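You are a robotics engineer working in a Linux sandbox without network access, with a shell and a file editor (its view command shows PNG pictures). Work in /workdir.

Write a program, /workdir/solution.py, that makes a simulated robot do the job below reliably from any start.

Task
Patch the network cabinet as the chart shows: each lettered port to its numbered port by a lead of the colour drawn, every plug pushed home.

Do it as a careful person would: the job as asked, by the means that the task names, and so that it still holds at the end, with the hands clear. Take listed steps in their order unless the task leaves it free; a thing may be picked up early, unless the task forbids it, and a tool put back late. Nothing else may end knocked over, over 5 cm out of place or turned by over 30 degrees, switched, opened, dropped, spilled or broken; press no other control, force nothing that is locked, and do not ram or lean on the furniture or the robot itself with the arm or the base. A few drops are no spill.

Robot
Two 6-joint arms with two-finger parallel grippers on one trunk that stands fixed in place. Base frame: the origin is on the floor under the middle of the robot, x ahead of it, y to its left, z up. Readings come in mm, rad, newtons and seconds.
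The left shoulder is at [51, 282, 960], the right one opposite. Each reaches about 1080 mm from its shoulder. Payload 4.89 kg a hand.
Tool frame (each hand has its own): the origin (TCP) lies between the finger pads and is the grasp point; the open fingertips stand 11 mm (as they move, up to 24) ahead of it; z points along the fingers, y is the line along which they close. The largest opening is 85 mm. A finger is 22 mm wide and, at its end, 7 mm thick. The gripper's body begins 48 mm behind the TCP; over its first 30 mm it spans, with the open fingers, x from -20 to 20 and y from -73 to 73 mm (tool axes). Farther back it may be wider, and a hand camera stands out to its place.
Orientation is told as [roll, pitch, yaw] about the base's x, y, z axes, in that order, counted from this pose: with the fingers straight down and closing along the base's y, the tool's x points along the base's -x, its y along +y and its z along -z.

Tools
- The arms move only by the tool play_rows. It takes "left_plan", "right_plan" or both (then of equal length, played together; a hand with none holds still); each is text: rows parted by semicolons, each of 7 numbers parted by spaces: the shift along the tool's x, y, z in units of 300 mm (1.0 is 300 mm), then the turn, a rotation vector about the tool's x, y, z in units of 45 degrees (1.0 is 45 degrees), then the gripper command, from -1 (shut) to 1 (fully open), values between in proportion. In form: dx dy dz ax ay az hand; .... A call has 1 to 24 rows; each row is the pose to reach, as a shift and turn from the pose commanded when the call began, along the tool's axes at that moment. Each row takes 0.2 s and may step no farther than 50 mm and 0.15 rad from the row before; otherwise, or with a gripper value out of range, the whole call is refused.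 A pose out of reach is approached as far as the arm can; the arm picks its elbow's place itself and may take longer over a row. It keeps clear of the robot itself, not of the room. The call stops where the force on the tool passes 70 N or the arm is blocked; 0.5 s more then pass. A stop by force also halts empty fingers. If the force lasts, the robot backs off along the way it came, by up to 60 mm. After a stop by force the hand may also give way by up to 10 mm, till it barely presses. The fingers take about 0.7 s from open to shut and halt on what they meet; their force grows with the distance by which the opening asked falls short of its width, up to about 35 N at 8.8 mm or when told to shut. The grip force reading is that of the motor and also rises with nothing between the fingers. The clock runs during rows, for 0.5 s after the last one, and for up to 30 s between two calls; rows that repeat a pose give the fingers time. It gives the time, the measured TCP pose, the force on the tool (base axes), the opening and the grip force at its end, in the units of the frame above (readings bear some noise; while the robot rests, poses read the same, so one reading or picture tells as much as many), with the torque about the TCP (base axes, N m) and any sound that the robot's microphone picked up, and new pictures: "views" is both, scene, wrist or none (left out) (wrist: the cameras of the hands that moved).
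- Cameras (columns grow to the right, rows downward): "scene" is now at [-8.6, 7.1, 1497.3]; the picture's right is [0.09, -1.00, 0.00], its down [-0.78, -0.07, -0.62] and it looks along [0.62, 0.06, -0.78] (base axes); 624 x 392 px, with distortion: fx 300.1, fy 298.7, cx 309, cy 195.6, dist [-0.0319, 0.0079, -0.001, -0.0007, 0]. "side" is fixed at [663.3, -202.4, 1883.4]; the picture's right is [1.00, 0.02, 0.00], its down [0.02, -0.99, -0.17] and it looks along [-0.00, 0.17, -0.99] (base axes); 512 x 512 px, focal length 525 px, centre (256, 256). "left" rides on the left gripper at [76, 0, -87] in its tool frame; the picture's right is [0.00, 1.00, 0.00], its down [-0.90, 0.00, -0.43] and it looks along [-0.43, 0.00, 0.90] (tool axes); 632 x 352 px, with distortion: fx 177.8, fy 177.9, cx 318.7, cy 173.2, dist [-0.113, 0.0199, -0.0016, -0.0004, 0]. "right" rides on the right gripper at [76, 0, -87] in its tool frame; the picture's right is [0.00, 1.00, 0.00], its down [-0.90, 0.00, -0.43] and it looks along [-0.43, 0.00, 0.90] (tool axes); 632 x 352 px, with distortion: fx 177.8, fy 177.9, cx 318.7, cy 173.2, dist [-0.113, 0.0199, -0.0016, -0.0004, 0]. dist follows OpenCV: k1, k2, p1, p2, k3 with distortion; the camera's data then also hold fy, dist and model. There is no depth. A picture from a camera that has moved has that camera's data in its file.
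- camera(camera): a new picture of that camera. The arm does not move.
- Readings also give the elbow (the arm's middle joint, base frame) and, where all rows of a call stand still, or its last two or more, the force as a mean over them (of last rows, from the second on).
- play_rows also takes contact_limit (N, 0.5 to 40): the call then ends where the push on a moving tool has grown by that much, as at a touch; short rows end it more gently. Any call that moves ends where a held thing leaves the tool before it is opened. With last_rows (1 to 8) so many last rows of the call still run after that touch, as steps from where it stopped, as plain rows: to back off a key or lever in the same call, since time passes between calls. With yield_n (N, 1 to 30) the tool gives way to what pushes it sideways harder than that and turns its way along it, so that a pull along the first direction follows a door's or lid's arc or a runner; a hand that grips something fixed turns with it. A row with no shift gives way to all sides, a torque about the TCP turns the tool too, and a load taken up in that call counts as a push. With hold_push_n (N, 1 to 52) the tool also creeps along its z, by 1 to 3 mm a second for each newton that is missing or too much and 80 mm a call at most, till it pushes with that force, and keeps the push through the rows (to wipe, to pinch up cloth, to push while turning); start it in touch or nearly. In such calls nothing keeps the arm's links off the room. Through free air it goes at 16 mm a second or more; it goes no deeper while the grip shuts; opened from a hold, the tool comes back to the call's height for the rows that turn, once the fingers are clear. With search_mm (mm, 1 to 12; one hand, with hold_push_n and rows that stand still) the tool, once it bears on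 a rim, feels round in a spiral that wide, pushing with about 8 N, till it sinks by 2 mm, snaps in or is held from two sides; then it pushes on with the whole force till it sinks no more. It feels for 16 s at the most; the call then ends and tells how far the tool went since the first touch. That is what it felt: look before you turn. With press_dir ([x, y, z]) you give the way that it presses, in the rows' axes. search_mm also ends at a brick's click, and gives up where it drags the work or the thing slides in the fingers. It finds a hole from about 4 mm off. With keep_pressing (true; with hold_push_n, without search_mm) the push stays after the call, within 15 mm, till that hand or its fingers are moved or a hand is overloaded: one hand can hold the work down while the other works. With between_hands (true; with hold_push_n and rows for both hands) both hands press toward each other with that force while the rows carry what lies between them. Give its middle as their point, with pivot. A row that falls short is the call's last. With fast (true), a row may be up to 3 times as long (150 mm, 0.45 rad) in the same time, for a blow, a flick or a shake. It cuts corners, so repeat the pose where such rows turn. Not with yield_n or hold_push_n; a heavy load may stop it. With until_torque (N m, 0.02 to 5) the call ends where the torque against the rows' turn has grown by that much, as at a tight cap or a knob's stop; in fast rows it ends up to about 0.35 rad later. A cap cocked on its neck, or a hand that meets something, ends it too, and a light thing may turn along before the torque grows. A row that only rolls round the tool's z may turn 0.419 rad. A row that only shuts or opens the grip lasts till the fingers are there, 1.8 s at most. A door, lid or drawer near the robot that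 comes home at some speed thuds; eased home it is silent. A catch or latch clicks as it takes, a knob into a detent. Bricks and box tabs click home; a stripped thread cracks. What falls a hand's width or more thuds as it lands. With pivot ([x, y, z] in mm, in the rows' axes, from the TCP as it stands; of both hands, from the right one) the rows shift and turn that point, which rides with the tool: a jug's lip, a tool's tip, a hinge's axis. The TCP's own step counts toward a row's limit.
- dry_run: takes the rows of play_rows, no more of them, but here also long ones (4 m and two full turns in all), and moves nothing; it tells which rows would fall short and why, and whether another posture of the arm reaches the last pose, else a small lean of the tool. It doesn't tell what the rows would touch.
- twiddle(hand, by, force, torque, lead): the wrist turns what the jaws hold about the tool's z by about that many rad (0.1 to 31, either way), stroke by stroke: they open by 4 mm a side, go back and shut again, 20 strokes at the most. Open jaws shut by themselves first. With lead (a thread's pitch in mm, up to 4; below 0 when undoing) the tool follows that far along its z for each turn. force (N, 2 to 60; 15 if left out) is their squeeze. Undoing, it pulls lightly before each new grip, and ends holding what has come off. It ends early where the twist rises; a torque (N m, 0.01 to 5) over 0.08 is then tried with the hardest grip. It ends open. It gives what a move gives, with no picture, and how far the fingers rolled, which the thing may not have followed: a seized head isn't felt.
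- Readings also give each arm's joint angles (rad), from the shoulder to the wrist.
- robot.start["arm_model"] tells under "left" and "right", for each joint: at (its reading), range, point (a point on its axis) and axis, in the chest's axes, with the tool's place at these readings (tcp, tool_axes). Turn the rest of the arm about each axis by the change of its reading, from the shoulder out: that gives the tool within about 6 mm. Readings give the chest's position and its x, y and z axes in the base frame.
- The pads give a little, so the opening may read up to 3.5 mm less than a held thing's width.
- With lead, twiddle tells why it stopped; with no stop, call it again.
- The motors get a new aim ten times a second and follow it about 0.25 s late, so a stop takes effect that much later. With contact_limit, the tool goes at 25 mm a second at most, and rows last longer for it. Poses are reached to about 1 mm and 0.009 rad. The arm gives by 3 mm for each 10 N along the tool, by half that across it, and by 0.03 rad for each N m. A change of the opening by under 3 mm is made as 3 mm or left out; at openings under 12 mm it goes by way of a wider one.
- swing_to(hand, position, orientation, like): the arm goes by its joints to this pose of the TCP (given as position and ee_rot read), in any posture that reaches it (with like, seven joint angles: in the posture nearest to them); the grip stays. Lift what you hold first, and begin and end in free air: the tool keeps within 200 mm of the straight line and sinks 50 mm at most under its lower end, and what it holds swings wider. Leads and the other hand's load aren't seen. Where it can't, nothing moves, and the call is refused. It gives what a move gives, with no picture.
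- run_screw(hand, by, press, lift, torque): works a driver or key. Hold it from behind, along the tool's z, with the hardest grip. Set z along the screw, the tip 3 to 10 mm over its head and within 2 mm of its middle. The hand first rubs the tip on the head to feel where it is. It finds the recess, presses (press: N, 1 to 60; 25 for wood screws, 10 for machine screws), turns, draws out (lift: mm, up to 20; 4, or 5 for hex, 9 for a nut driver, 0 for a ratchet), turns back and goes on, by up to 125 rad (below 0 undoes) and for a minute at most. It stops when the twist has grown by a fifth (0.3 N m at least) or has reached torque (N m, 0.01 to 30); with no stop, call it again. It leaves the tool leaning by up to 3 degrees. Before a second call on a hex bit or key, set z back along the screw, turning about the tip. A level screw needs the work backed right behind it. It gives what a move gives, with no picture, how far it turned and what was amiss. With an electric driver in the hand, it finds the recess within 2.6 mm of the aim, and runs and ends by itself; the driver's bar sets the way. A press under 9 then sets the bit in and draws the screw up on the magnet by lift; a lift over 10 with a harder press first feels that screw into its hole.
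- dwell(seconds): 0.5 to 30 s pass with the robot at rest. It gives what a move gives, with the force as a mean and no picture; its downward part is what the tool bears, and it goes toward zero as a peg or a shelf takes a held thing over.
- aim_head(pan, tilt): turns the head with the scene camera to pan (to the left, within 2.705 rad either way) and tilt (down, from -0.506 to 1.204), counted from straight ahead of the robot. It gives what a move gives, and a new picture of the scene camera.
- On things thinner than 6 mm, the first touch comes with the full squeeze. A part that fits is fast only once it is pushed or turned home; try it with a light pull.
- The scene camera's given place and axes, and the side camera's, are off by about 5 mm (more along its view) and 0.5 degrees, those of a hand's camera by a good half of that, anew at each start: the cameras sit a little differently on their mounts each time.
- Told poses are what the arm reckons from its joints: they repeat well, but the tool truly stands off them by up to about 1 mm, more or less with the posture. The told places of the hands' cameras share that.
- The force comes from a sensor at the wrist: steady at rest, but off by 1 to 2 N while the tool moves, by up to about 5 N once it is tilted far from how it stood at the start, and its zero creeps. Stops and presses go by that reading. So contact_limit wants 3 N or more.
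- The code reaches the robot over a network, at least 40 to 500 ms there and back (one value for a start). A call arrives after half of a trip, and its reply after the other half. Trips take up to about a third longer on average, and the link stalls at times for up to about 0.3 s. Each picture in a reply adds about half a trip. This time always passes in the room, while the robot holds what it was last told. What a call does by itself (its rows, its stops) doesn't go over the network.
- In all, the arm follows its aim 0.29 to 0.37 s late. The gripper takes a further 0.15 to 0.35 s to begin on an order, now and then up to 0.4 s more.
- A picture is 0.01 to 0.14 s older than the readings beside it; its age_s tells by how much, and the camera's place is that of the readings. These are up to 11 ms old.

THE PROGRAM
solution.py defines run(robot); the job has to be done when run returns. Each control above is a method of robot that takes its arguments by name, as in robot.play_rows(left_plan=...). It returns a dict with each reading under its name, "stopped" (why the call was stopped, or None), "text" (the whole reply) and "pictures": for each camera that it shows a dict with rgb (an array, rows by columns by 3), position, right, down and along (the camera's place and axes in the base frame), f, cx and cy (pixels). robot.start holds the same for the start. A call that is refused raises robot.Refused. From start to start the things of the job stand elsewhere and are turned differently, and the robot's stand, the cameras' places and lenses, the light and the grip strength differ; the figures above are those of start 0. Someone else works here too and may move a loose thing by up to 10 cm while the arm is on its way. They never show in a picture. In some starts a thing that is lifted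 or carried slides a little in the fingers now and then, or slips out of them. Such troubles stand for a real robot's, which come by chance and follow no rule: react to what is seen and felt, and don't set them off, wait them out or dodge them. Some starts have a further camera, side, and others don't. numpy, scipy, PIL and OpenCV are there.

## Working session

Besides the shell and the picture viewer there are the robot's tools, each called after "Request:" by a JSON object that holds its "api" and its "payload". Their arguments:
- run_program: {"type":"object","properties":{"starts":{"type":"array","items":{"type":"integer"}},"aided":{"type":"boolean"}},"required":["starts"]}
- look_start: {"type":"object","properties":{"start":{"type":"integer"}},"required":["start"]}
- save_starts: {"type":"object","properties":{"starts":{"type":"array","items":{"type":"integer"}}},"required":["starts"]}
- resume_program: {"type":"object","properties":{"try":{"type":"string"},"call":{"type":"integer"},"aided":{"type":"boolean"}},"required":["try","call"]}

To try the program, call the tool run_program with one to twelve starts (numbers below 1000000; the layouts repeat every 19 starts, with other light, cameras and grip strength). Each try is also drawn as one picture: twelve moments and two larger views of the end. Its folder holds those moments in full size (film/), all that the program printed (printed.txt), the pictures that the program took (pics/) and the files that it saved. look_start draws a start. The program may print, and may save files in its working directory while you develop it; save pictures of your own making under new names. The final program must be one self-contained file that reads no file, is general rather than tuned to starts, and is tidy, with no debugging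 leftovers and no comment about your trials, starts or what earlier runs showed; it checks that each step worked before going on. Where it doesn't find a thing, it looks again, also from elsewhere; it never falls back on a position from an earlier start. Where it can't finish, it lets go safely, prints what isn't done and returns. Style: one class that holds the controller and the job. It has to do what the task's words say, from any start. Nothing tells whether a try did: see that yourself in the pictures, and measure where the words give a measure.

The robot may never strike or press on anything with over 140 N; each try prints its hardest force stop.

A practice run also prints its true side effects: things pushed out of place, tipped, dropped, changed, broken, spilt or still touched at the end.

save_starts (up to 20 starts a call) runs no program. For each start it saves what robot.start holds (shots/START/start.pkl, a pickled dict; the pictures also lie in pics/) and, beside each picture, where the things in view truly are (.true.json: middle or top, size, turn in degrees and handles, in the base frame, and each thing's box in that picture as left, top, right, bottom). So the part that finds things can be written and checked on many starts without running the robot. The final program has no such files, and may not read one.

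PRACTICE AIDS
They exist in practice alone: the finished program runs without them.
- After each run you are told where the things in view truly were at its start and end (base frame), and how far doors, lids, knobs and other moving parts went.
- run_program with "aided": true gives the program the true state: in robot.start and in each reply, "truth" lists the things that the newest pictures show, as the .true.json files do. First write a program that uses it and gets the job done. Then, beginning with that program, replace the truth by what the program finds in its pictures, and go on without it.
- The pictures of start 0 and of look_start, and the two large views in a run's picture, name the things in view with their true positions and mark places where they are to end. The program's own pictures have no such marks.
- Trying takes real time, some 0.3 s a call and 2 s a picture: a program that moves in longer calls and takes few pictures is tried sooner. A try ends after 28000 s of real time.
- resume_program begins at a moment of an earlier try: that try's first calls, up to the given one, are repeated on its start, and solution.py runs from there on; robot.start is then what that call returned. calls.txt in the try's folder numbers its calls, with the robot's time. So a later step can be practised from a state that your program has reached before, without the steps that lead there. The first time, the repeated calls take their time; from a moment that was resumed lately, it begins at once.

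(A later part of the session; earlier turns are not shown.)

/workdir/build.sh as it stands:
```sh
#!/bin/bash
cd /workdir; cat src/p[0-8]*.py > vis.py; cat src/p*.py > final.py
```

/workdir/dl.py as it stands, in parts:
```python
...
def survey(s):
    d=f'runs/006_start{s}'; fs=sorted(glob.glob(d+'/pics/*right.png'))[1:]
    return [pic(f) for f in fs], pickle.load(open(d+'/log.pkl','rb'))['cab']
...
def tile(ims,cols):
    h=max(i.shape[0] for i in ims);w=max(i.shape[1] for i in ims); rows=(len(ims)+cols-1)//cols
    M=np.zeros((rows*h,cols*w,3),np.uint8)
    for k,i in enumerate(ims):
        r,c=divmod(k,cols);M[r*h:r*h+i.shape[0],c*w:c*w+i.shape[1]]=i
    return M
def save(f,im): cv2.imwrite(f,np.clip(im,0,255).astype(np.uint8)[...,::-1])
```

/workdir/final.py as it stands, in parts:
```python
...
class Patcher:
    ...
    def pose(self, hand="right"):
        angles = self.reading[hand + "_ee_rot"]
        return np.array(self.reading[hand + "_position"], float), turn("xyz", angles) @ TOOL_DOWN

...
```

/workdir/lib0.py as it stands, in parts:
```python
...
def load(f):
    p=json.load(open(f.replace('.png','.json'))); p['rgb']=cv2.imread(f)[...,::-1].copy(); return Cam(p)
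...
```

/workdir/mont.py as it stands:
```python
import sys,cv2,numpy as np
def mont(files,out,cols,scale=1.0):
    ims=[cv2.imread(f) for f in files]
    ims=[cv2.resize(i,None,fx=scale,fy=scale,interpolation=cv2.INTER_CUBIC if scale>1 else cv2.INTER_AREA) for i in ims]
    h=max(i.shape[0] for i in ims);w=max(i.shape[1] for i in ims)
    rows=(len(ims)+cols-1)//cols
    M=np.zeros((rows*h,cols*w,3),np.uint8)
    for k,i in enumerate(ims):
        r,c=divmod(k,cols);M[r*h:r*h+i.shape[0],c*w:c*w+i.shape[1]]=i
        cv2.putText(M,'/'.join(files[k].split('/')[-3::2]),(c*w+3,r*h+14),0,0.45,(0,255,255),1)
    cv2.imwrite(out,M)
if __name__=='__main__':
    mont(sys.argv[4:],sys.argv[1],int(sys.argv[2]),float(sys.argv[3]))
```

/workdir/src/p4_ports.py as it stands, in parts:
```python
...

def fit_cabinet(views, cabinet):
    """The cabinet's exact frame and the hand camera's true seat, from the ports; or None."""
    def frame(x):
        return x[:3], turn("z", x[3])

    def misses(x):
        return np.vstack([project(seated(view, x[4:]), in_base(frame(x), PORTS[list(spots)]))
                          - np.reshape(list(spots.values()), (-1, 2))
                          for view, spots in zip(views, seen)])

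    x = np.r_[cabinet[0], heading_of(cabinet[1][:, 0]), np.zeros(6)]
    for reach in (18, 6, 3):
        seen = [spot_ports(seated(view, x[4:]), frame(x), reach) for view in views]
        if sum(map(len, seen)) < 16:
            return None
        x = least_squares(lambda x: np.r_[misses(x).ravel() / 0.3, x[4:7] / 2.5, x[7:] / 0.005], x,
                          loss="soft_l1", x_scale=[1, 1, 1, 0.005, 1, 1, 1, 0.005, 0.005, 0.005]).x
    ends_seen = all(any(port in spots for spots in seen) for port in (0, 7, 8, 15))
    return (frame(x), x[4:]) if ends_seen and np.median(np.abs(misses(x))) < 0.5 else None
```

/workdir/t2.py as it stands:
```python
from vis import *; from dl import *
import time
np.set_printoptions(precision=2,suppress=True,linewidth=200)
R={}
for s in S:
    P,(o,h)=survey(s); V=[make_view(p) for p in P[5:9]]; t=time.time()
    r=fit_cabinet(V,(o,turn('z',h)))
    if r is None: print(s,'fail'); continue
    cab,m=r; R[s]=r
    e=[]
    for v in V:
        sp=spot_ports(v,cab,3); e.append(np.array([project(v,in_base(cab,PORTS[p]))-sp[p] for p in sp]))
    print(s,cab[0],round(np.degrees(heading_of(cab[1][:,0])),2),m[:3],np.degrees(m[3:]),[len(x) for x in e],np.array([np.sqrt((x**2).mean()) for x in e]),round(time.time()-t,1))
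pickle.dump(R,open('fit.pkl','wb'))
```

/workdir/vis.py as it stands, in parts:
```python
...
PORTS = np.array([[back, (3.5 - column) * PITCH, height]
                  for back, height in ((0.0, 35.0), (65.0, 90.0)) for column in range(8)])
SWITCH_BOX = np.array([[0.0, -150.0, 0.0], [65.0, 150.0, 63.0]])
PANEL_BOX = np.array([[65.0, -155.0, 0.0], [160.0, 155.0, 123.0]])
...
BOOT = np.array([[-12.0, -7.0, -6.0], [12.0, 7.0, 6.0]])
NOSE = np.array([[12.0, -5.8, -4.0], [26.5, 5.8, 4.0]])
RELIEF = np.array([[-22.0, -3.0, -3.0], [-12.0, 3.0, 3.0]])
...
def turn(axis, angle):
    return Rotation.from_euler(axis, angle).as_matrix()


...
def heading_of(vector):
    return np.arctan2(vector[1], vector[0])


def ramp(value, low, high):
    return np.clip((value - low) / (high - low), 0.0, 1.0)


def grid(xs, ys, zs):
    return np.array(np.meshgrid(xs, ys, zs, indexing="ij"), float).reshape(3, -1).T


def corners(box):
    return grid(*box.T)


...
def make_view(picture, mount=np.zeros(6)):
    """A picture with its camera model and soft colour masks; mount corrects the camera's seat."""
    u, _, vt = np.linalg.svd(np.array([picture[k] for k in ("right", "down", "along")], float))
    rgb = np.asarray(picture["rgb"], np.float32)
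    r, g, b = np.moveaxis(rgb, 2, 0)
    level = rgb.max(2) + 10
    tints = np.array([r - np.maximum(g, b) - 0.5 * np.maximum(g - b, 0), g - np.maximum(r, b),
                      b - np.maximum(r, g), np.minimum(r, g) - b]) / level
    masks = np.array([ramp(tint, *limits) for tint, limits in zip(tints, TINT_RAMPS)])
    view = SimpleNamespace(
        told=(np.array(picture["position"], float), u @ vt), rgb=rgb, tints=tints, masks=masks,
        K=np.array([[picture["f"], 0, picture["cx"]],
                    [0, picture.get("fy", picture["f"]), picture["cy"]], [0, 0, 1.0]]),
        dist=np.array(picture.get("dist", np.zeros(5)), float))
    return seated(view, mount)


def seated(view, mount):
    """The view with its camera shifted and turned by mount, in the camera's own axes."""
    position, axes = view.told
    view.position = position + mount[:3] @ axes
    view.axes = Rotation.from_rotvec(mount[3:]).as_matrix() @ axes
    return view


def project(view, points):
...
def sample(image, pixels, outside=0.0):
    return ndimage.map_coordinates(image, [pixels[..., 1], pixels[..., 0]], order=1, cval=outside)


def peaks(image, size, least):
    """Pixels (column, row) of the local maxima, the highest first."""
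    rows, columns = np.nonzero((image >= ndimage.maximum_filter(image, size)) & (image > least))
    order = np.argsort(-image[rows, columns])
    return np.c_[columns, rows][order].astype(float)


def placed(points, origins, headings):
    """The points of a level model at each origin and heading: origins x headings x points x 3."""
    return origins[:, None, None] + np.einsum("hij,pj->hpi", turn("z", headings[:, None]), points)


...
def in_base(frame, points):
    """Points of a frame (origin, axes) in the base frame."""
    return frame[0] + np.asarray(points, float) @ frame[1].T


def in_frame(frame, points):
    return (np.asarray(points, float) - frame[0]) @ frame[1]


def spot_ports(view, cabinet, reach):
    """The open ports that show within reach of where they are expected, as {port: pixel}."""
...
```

```bash
cd /workdir && python3 mont.py v/m.png 2 1.3 $(ls runs/006_start32/pics/*right.png | tail -5 | head -4); cat > t3.py <<'E'
from vis import *; from dl import *
P,(o,h)=survey(32); V=[make_view(p) for p in P[5:9]]
cab=(o,turn('z',h))
for v in V:
    sp=spot_ports(v,cab,18); print({p:np.round(project(v,in_base(cab,PORTS[p]))-sp[p],1).tolist() for p in sp})
E
python3 t3.py
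```

```text
{1: [-6.3, 4.2], 2: [-6.2, 4.2], 3: [-7.0, 3.8], 4: [-7.9, 3.1], 5: [-9.1, 2.5], 6: [-10.6, 1.6], 7: [-12.3, 0.8], 8: [9.0, 5.9], 9: [10.4, 6.2], 15: [14.5, 7.8]}
{0: [16.4, 6.7], 6: [13.9, 4.3], 7: [11.7, 3.8], 9: [13.0, 5.5], 10: [13.3, 5.6], 11: [13.2, 5.7], 12: [12.7, 5.8], 13: [11.8, 5.7]}
{0: [21.3, 2.0], 1: [19.1, 2.1], 3: [14.6, 2.0], 4: [12.2, 2.0], 5: [10.4, 2.1], 6: [7.8, 2.2], 7: [5.6, 2.3], 11: [12.4, 4.4], 12: [10.7, 4.4], 13: [9.0, 4.4], 14: [7.5, 4.3], 15: [5.9, 4.3]}
{2: [-8.6, 5.4], 3: [-8.9, 4.7], 4: [-9.0, 3.7], 5: [-9.7, 3.4], 6: [-10.5, 2.2], 10: [-11.0, 6.1], 14: [-11.8, 3.6]}
```

View /workdir/v/m.png

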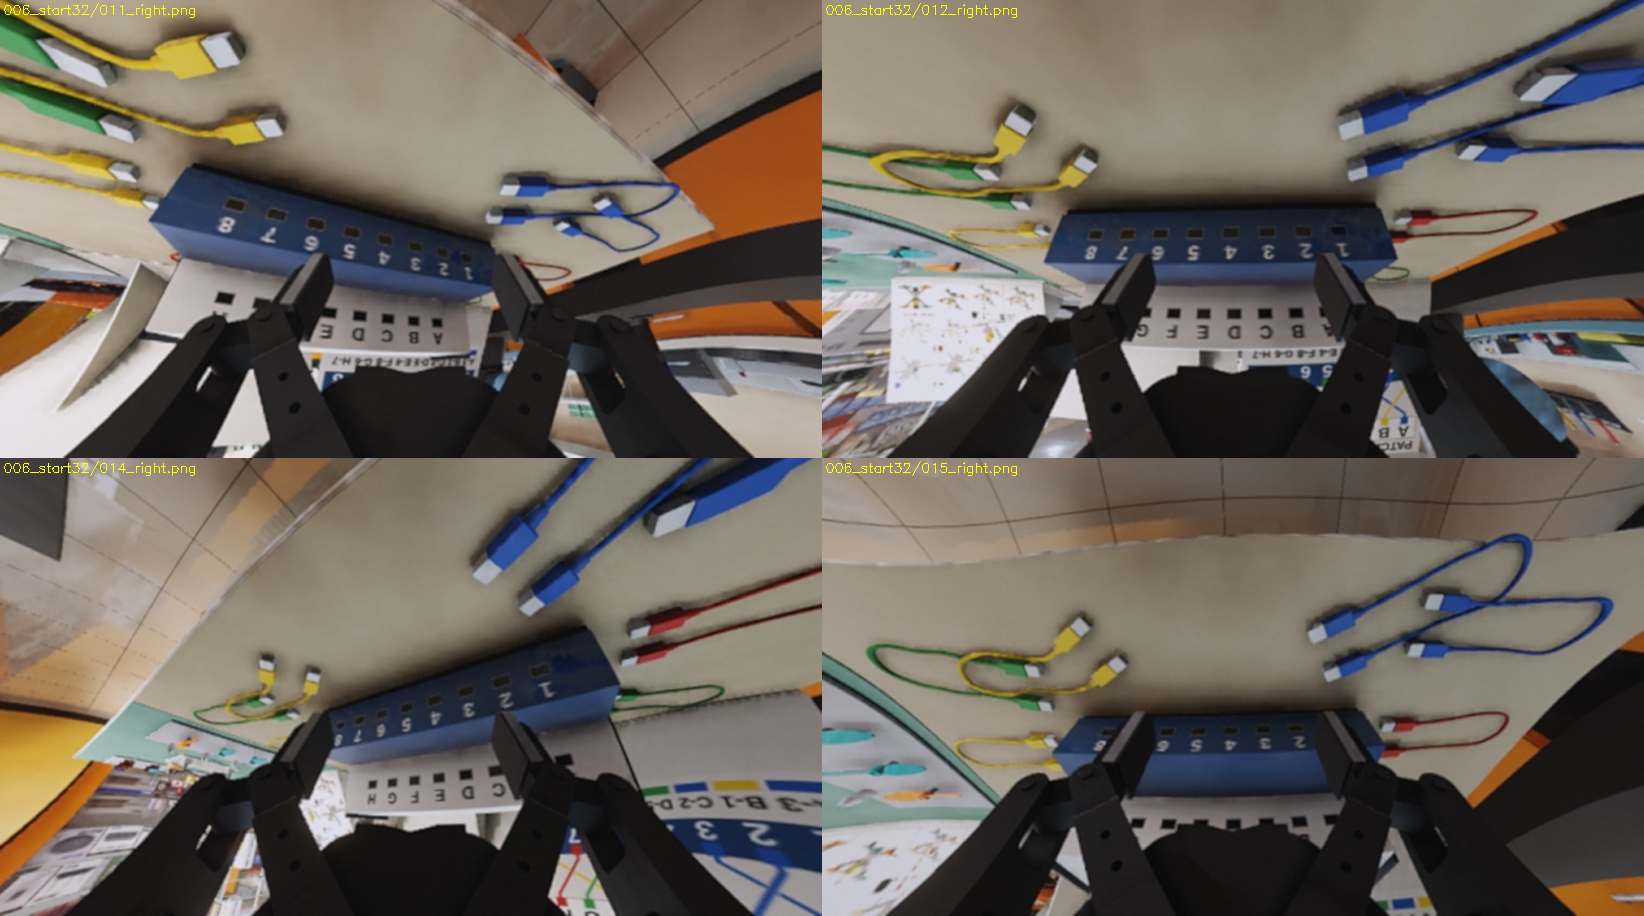

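```bash
cd /workdir && python3 - <<'E'
s=open('src/p4_ports.py').read()
i=s.index('def fit_cabinet')
s=s[:i]+'''def fit_cabinet(views, rough):
    """The cabinet's exact frame and the hand camera's true seat, from the ports; or None."""
    def frame(x):
        return x[:3], turn("z", x[3])

    def misses(x):
        return np.vstack([project(seated(view, x[4:]), in_base(frame(x), PORTS[list(spots)]))
                          - np.reshape(list(spots.values()), (-1, 2))
                          for view, spots in zip(views, seen)])

    best, most = None, 9 * len(views)
    for along in np.arange(-30, 31, 10):
        x = np.r_[in_base(rough, [0, along, 0]), heading_of(rough[1][:, 0]), np.zeros(6)]
        for reach in (14, 6, 3):
            seen = [spot_ports(seated(view, x[4:]), frame(x), reach) for view in views]
            x = least_squares(lambda x: np.r_[misses(x).ravel() / 0.3, x[4:7] / 4, x[7:] / 0.005], x,
                              loss="soft_l1", x_scale=np.r_[1, 1, 1, 0.005, 1, 1, 1, [0.005] * 3],
                              max_nfev=25).x
        matched = np.sum(np.linalg.norm(misses(x), axis=1) < 1)
        if matched > most and all(any(port in spots for spots in seen) for port in (0, 7)):
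            best, most = (frame(x), x[4:]), matched
    return best


'''
open('src/p4_ports.py','w').write(s)
E
./build.sh; python3 t2.py
```

```text
20 [666.56  45.47 742.07] 97.6 [ 1.26 -1.22 -5.37] [ 0.38 -0.01  0.12] [14, 13, 14, 8] [0.29 0.29 0.26 0.25] 1.4
21 [624.57  11.82 742.75] 85.97 [-0.5  -1.05 -4.72] [ 0.14  0.17 -0.27] [14, 14, 14, 10] [0.14 0.21 0.27 0.33] 1.3
22 [658.66  90.34 741.5 ] 100.44 [-0.64 -2.39 -4.19] [ 0.16  0.2  -0.03] [14, 13, 14, 8] [0.12 0.14 0.1  0.2 ] 1.3
24 [639.07 -46.52 741.96] 48.02 [ 0.04 -2.52  6.75] [-0.17 -0.18 -0.11] [14, 13, 14, 11] [0.3  0.23 0.37 0.3 ] 1.4
26 [705.91 -19.78 743.87] 54.73 [-0.49  0.8  -4.87] [ 0.12 -0.05  0.05] [14, 13, 14, 7] [0.21 0.2  0.17 0.32] 1.3
28 [665.33  61.1  741.96] 104.07 [ 3.5  -1.96  4.72] [-0.16 -0.52  0.  ] [14, 13, 14, 10] [0.29 0.21 0.26 0.31] 1.4
29 [676.71 -82.92 741.41] 70.47 [-0.5   1.22  1.18] [-0.03 -0.17  0.11] [14, 13, 14, 9] [0.15 0.13 0.19 0.22] 1.3
30 [631.63 -78.45 741.67] 81.11 [ 0.28 -0.35  0.04] [-0.04 -0.34 -0.4 ] [14, 13, 14, 11] [0.25 0.35 0.34 0.32] 1.4
31 [722.47 -43.03 742.16] 52.41 [-1.72  1.5  -7.83] [ 0.4  -0.02  0.06] [14, 14, 14, 4] [0.11 0.12 0.12 0.18] 1.3
32 [654.55 -33.98 741.78] 94.74 [1.77 3.52 0.95] [ 0.35 -0.02  0.17] [13, 13, 13, 7] [0.29 0.2  0.44 0.29] 1.3
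33 [689.66 -85.05 741.48] 45.93 [ 3.81 -0.88 -2.55] [ 0.26 -0.41  0.17] [14, 14, 14, 6] [0.13 0.17 0.18 0.15] 1.3
34 [627.11   6.49 742.9 ] 83.92 [ 0.24  1.23 -1.71] [ 0.11 -0.15  0.12] [14, 14, 14, 7] [0.15 0.16 0.12 0.19] 1.3
```

```bash
cd /workdir && cat > t3.py <<'E'
from vis import *; from dl import *
import sys
R=pickle.load(open('fit.pkl','rb')); ims=[]
for s in map(int,sys.argv[1:]):
    P,_=survey(s); cab,m=R[s]
    for k in (0,1,2,3,4):
        v=make_view(P[k],m)
        g=grid(np.arange(330,-330,-2.),np.arange(480,-480,-2.),[7]); px=project(v,in_base(cab,g)).reshape(330,480,2).astype(np.float32)
        ims.append(cv2.remap(v.rgb,px[...,0],px[...,1],cv2.INTER_LINEAR))
    ims.append(np.median(ims[-5:],0))
save('v/m.png',tile(ims,3))
E
python3 t3.py 28 31
```

```text
(no output)
```

View /workdir/v/m.png

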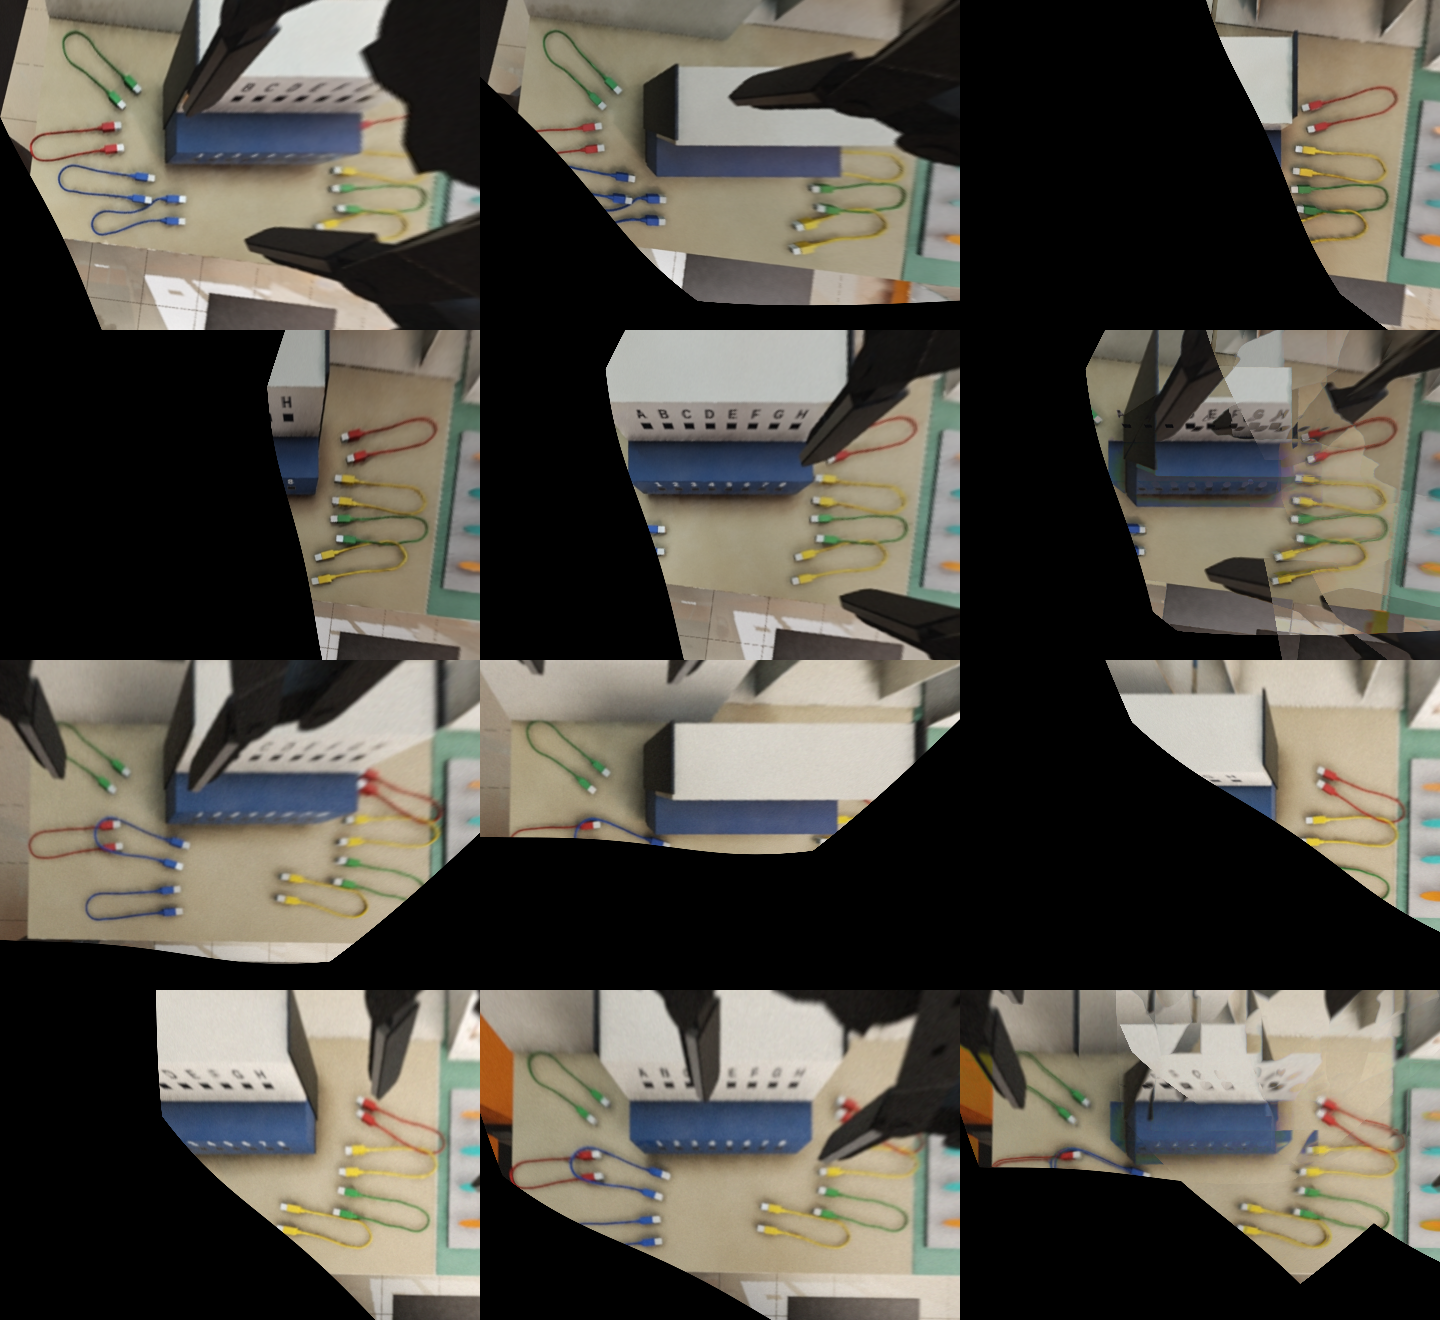

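```bash
cd /workdir && python3 - <<'E'
s=open('src/p1_geom.py').read()
s=s.replace('''    view = SimpleNamespace(
        told=(np.array(picture["position"], float), u @ vt), rgb=rgb, tints=tints, masks=masks,
''','''    white = rgb.min(2)
    pale = ramp(white / (cv2.medianBlur(white.astype(np.uint8), 45) + 5.0), 1.03, 1.25)
    view = SimpleNamespace(
        told=(np.array(picture["position"], float), u @ vt), rgb=rgb, tints=tints, masks=masks, pale=pale,
''')
open('src/p1_geom.py','w').write(s)
E
cat > src/p5_plugs.py <<'E'
# ---------------------------------------------------------------- plugs and cables

def behind_cabinet(view, cabinet, points, margin=3.0):
    eye, points = in_frame(cabinet, view.position), in_frame(cabinet, points)
    hidden = np.zeros(points.shape[:-1], bool)
    for box in (SWITCH_BOX, PANEL_BOX):
        shares = np.array([(side - eye) / (points - eye + 1e-9) for side in box + [[-margin], [margin]]])
        hidden |= shares.min(0).max(-1) < np.minimum(shares.max(0).min(-1), 1)
    return hidden


def find_plugs(view, cabinet):
    """The plugs that lie on the bench in a picture: a thick coloured boot with a pale nose."""
    level = cabinet[0][2] + BOOT[1, 2]
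    steps = np.arange(-330, 331, 2.0)
    floor = grid(view.position[0] + steps, view.position[1] + steps, [level + 2])
    pixels, shown = project(view, floor), ~behind_cabinet(view, cabinet, floor)
    headings = np.radians(np.arange(0, 360, 10.0))
    parts = (grid([-9, -3, 3, 8], [-4, 0, 4], [3]), grid([17, 20, 23], [-2.5, 2.5], [4]),
             grid([-6, 0, 6], [-15, 15], [2]), grid([-16, -20], [0], [1]))
    plugs = []
    for colour, mask in enumerate(view.masks):
        thick = cv2.GaussianBlur((sample(mask, pixels) * shown).reshape(len(steps), -1), (0, 0), 2.0)
        for column, row in peaks(thick, 7, 0.5).astype(int)[:40]:
            origins = floor[row * len(steps) + column] + grid(*[np.arange(-6, 7, 2.0)] * 2, [-2])
            boot, nose, beside, relief = (project(view, placed(part, origins, headings)) for part in parts)
            score = (sample(mask, boot).mean(-1) ** 2 * sample(view.pale * (1 - mask), nose).mean(-1) ** 0.5
                     * (1 - sample(mask, beside).mean(-1)) * (0.7 + 0.3 * sample(mask, relief).mean(-1)))
            i, j = np.unravel_index(score.argmax(), score.shape)
            if score[i, j] > 0.3:
                distance = np.linalg.norm(origins[i] - view.position)
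                steepness = (view.position[2] - level) / distance
                plugs.append(SimpleNamespace(colour=colour, pose=(origins[i], turn("z", headings[j])),
                                             score=score[i, j], weight=score[i, j] * steepness / distance))
    return distinct(plugs)


def distinct(plugs):
    """The plugs without repeats, each as it was best seen."""
    kept = []
    for plug in sorted(plugs, key=lambda plug: -plug.weight):
        if all(other.colour != plug.colour or np.linalg.norm(other.pose[0] - plug.pose[0]) > 13 for other in kept):
            kept.append(plug)
    return kept


E
./build.sh; cat > t3.py <<'E'
from vis import *; from dl import *
import sys,time
R=pickle.load(open('fit.pkl','rb')); ims=[]
C=[(255,0,0),(0,255,0),(0,120,255),(255,255,0)]
for s in S:
    P,_=survey(s); cab,m=R[s]; al=[]; acc=np.zeros((330,480,3)); W=np.zeros((330,480))+1e-30; t=time.time()
    g=in_base(cab,grid(np.arange(330,-330,-2.),np.arange(480,-480,-2.),[7]))
    for k in (0,1,2,3,4,8):
        v=make_view(P[k],m); al+=find_plugs(v,cab)
        px=project(v,g).reshape(330,480,2).astype(np.float32); im=cv2.remap(v.rgb,px[...,0],px[...,1],cv2.INTER_LINEAR)
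        w=(1/np.linalg.norm(g-v.position,axis=1)**8).reshape(330,480)*(im.max(2)>50)*(px[...,1]<190)*(px[...,1]>2)
        acc+=im*w[...,None]; W+=w
    im=np.ascontiguousarray(cv2.resize(acc/W[...,None],None,fx=1.3,fy=1.3)).astype(np.uint8)
    D=distinct(al); print(s,[sum(p.colour==c for p in D) for c in range(4)],np.round(sorted(p.score for p in D),2)[:8],round(time.time()-t,1))
    for p in D:
        q=in_frame(cab,in_base(p.pose,[[0,0,0],[40,0,0]])); q=(np.c_[480-q[:,1],330-q[:,0]]/2*1.3).astype(int)
        cv2.line(im,tuple(map(int,q[0])),tuple(map(int,q[1])),(255,0,255),1); cv2.circle(im,tuple(map(int,q[0])),9,C[p.colour],1)
    ims.append(im)
save('v/m.png',tile(ims,3))
E
python3 t3.py
```

```text
20 [7, 5, 5, 4] [0.3  0.36 0.4  0.52 0.54 0.62 0.82 0.89] 0.8
21 [8, 5, 8, 6] [0.34 0.34 0.36 0.37 0.37 0.38 0.42 0.43] 0.7
22 [7, 5, 6, 5] [0.32 0.36 0.36 0.39 0.48 0.54 0.87 0.88] 0.7
24 [4, 4, 4, 5] [0.77 0.93 0.97 0.98 0.98 0.99 1.   1.  ] 0.8
26 [6, 5, 6, 6] [0.31 0.34 0.4  0.41 0.52 0.59 0.6  0.87] 0.8
28 [4, 4, 4, 4] [0.78 0.83 0.84 0.84 0.87 0.94 0.97 0.98] 0.8
29 [4, 5, 4, 4] [0.43 0.71 0.82 0.84 0.89 0.94 0.96 0.98] 0.7
30 [5, 4, 4, 4] [0.34 0.57 0.89 0.93 0.97 0.99 0.99 0.99] 0.7
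31 [6, 5, 12, 5] [0.31 0.32 0.33 0.37 0.38 0.4  0.4  0.42] 0.8
32 [3, 4, 4, 4] [0.76 0.83 0.87 0.93 0.96 0.98 0.98 0.99] 0.8
33 [4, 4, 4, 6] [0.31 0.35 0.91 0.96 0.97 0.97 0.98 0.99] 0.7
34 [8, 8, 11, 5] [0.35 0.36 0.38 0.38 0.39 0.39 0.57 0.6 ] 0.9
```

View /workdir/v/m.png

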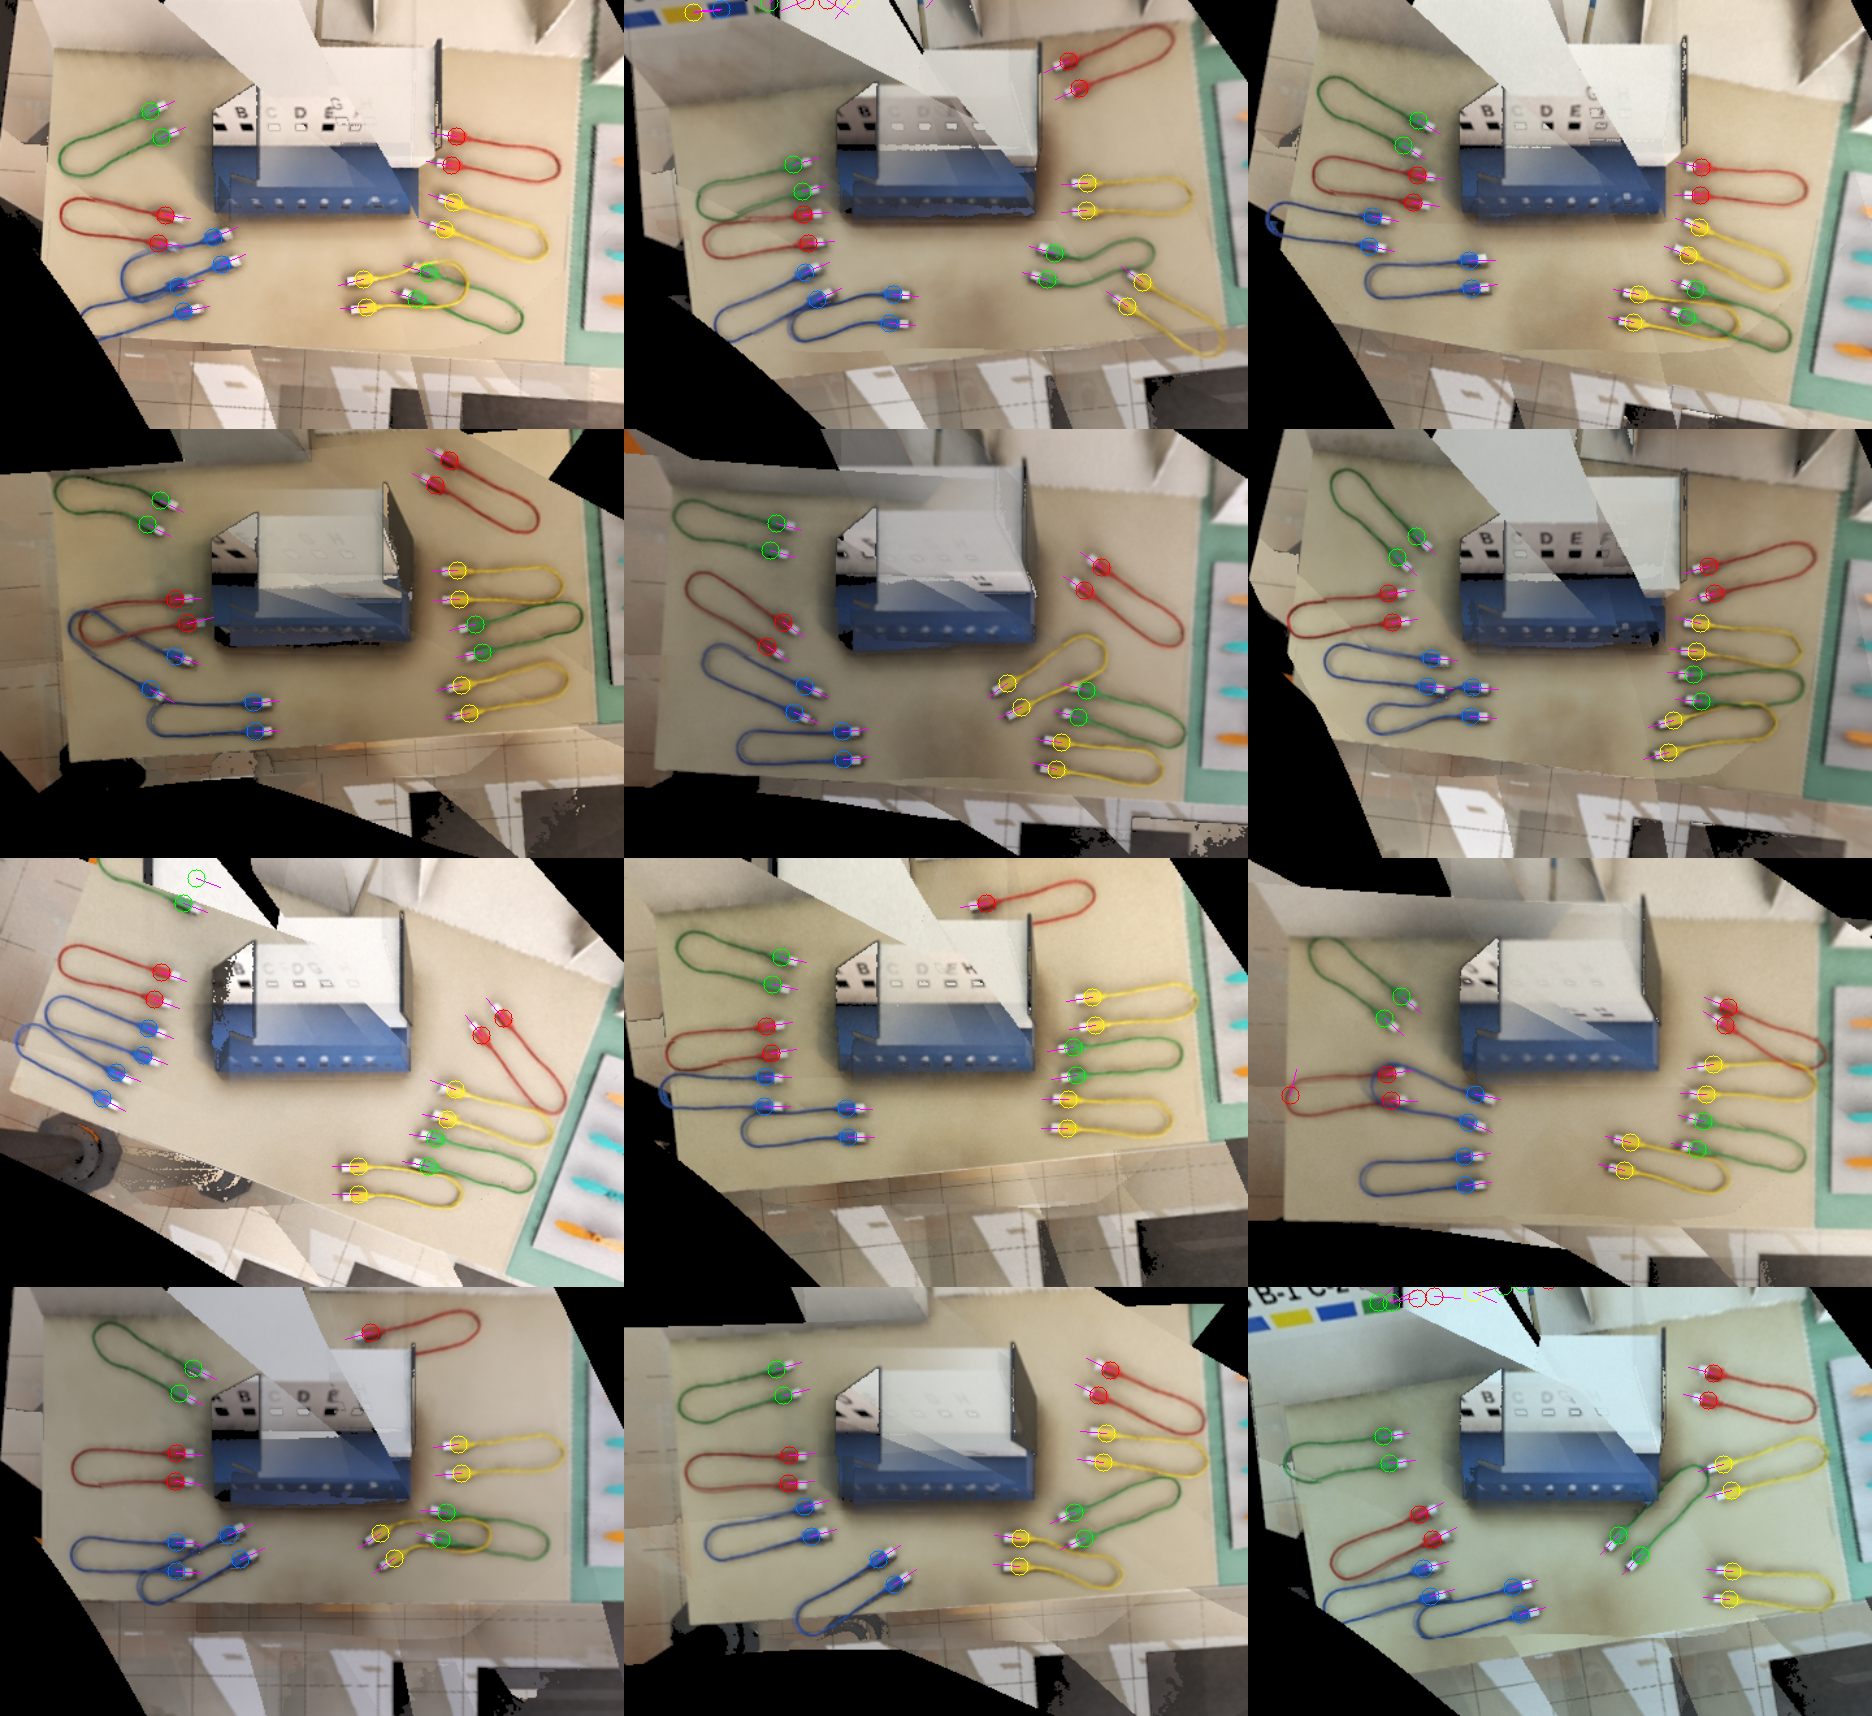

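```bash
cd /workdir && cat >> src/p5_plugs.py <<'E'
def cover(view, pose, box, pixels, grow=0.0):
    """How much of each pixel a box of the plug covers."""
    outline = project(view, in_base(pose, corners(box)))
    outline = outline[cv2.convexHull(outline.astype(np.float32), returnPoints=False)[:, 0]]
    edges = np.roll(outline, -1, 0) - outline
    normals = edges[:, ::-1] * [1, -1] / (np.linalg.norm(edges, axis=1, keepdims=True) + 1e-9)
    outside = (pixels @ normals.T - (outline * normals).sum(1)).max(1)
    return 0.5 - 0.5 * np.tanh((outside - grow) / 0.9)


def nudged(pose, change):
    """A pose shifted along and turned about its own axes."""
    return in_base(pose, change[:3]), pose[1] @ cv2.Rodrigues(np.array(change[3:6], float))[0]


def fit_plug(views, colour, pose, freedom):
    """The pose, within about freedom of the given one, whose outline best fits the pictures."""
    nose_top = np.array([[*NOSE[0, :2], NOSE[1, 2] - 0.1], NOSE[1]])
    stub = np.array([[-28.0, -2.0, -2.0], [RELIEF[0, 0], 2.0, 2.0]])
    windows = []
    for view in views:
        around = np.indices(view.pale.shape)[::-1].reshape(2, -1).T
        room = np.array([[-20.0, -11.0, -9.0], [31.0, 11.0, 9.0]])
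        pixels = around[cover(view, pose, room, around, 2.0) > 0.5]
        if len(pixels) < 50:
            continue
        tint, pale = (image[pixels[:, 1], pixels[:, 0]] for image in (view.tints[colour], view.pale))
        none, full = np.percentile(tint, [35, 90])
        windows.append((view, pixels, ramp(tint, none, max(full, none + 0.1)), pale))

    def misses(x):
        moved, parts = nudged(pose, x), [x[:6] / np.array(freedom), x[6:]]
        for view, pixels, tint, pale in windows:
            boot = cover(view, moved, BOOT, pixels, x[6])
            nose, top = cover(view, moved, NOSE, pixels, -x[6]), cover(view, moved, nose_top, pixels, x[7])
            if in_frame(moved, view.position)[0] > BOOT[1, 0]:
                boot = boot * (1 - nose)
            else:
                top = top * (1 - boot)
            tail = np.maximum(*(cover(view, moved, box, pixels, x[6]) for box in (RELIEF, stub)))
            sides = np.clip(nose - top, 0, 1)
            parts += [(tint - boot) * (1 - tail * (1 - boot)) * 3, (pale * (1 - tint) - top) * (1 - sides) * 2]
        return np.concatenate(parts)

    fit = least_squares(misses, np.zeros(8), loss="soft_l1", x_scale=[1, 1, 1, 0.05, 0.05, 0.05, 1, 1], max_nfev=20)
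    return nudged(pose, fit.x), np.abs(fit.fun[8:]).mean() if windows else np.inf, fit.x[6:]


E
./build.sh; cat > t4.py <<'E'
from vis import *; from dl import *
import sys,time
np.set_printoptions(precision=2,suppress=True,linewidth=200)
R=pickle.load(open('fit.pkl','rb')); ims=[]; E=[]
for s in S:
    P,_=survey(s); cab,m=R[s]; V=[make_view(P[k],m) for k in range(9)]
    F=[find_plugs(v,cab) for v in V]
    for p in distinct(sum(F,[])):
        if p.score<0.7: continue
        vs=[v for v,f in zip(V,F) if any(q.colour==p.colour and np.linalg.norm(q.pose[0]-p.pose[0])<8 for q in f)]
        vs=[v for v in vs if (v.position[2]-748)/np.linalg.norm(v.position-p.pose[0])>0.6 and np.linalg.norm(v.position-p.pose[0])<340]
        if len(vs)<2: continue
        d=lambda v:(v.position-p.pose[0])/np.linalg.norm(v.position-p.pose[0])
        a,b=min(combinations(vs,2),key=lambda ab:d(ab[0])@d(ab[1]))
        if d(a)@d(b)>0.85: continue
        t=time.time(); pose,res,g=fit_plug([a,b],p.colour,p.pose,[5,5,3,.3,.2,.3]); t=time.time()-t
        e=Rotation.from_matrix(pose[1]).as_euler('xyz'); E.append([p.colour,pose[0][2]-cab[0][2]-6,e[0],e[1],res,*g,t])
        for v in (a,b):
            c=project(v,pose[0]).astype(int); M=np.array([[5,0,-5*c[0]+75],[0,5,-5*c[1]+75]],float)
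            im=cv2.warpAffine(v.rgb,M,(150,150),flags=cv2.INTER_CUBIC).clip(0,255).astype(np.uint8)
            for box in (BOOT,NOSE):
                q=project(v,in_base(pose,corners(box)))@M[:,:2].T+M[:,2]; cv2.polylines(im,[cv2.convexHull((q*16).astype(np.int32))],True,(255,0,255),1,cv2.LINE_AA,4)
            cv2.putText(im,'%.1f %.2f %.2f'%tuple(E[-1][1:4]) if v is a else '%.2f'%res,(2,12),0,0.4,(0,0,0),1); ims.append(im)
E=np.array(E)
for c in range(4): print(c,(E[:,0]==c).sum(),np.median(E[E[:,0]==c],0),E[E[:,0]==c].std(0))
save('v/m.png',tile(ims[:120],12))
E
python3 t4.py
```

```text
0 16 [ 0.   -0.07 -0.03  0.    0.1  -0.11 -0.23  0.26] [0.   1.   0.08 0.05 0.02 0.13 1.14 0.05]
1 17 [ 1.    0.77  0.03  0.07  0.11 -0.28 -1.04  0.32] [0.   0.98 0.22 0.06 0.03 0.24 1.14 0.08]
2 42 [ 2.    0.21  0.03  0.06  0.12 -0.08 -3.84  0.39] [0.   0.86 0.17 0.07 0.05 0.37 1.59 0.26]
3 24 [ 3.    0.4   0.01  0.03  0.11 -0.15 -0.96  0.38] [0.   0.97 0.14 0.05 0.02 0.19 0.77 0.09]
```

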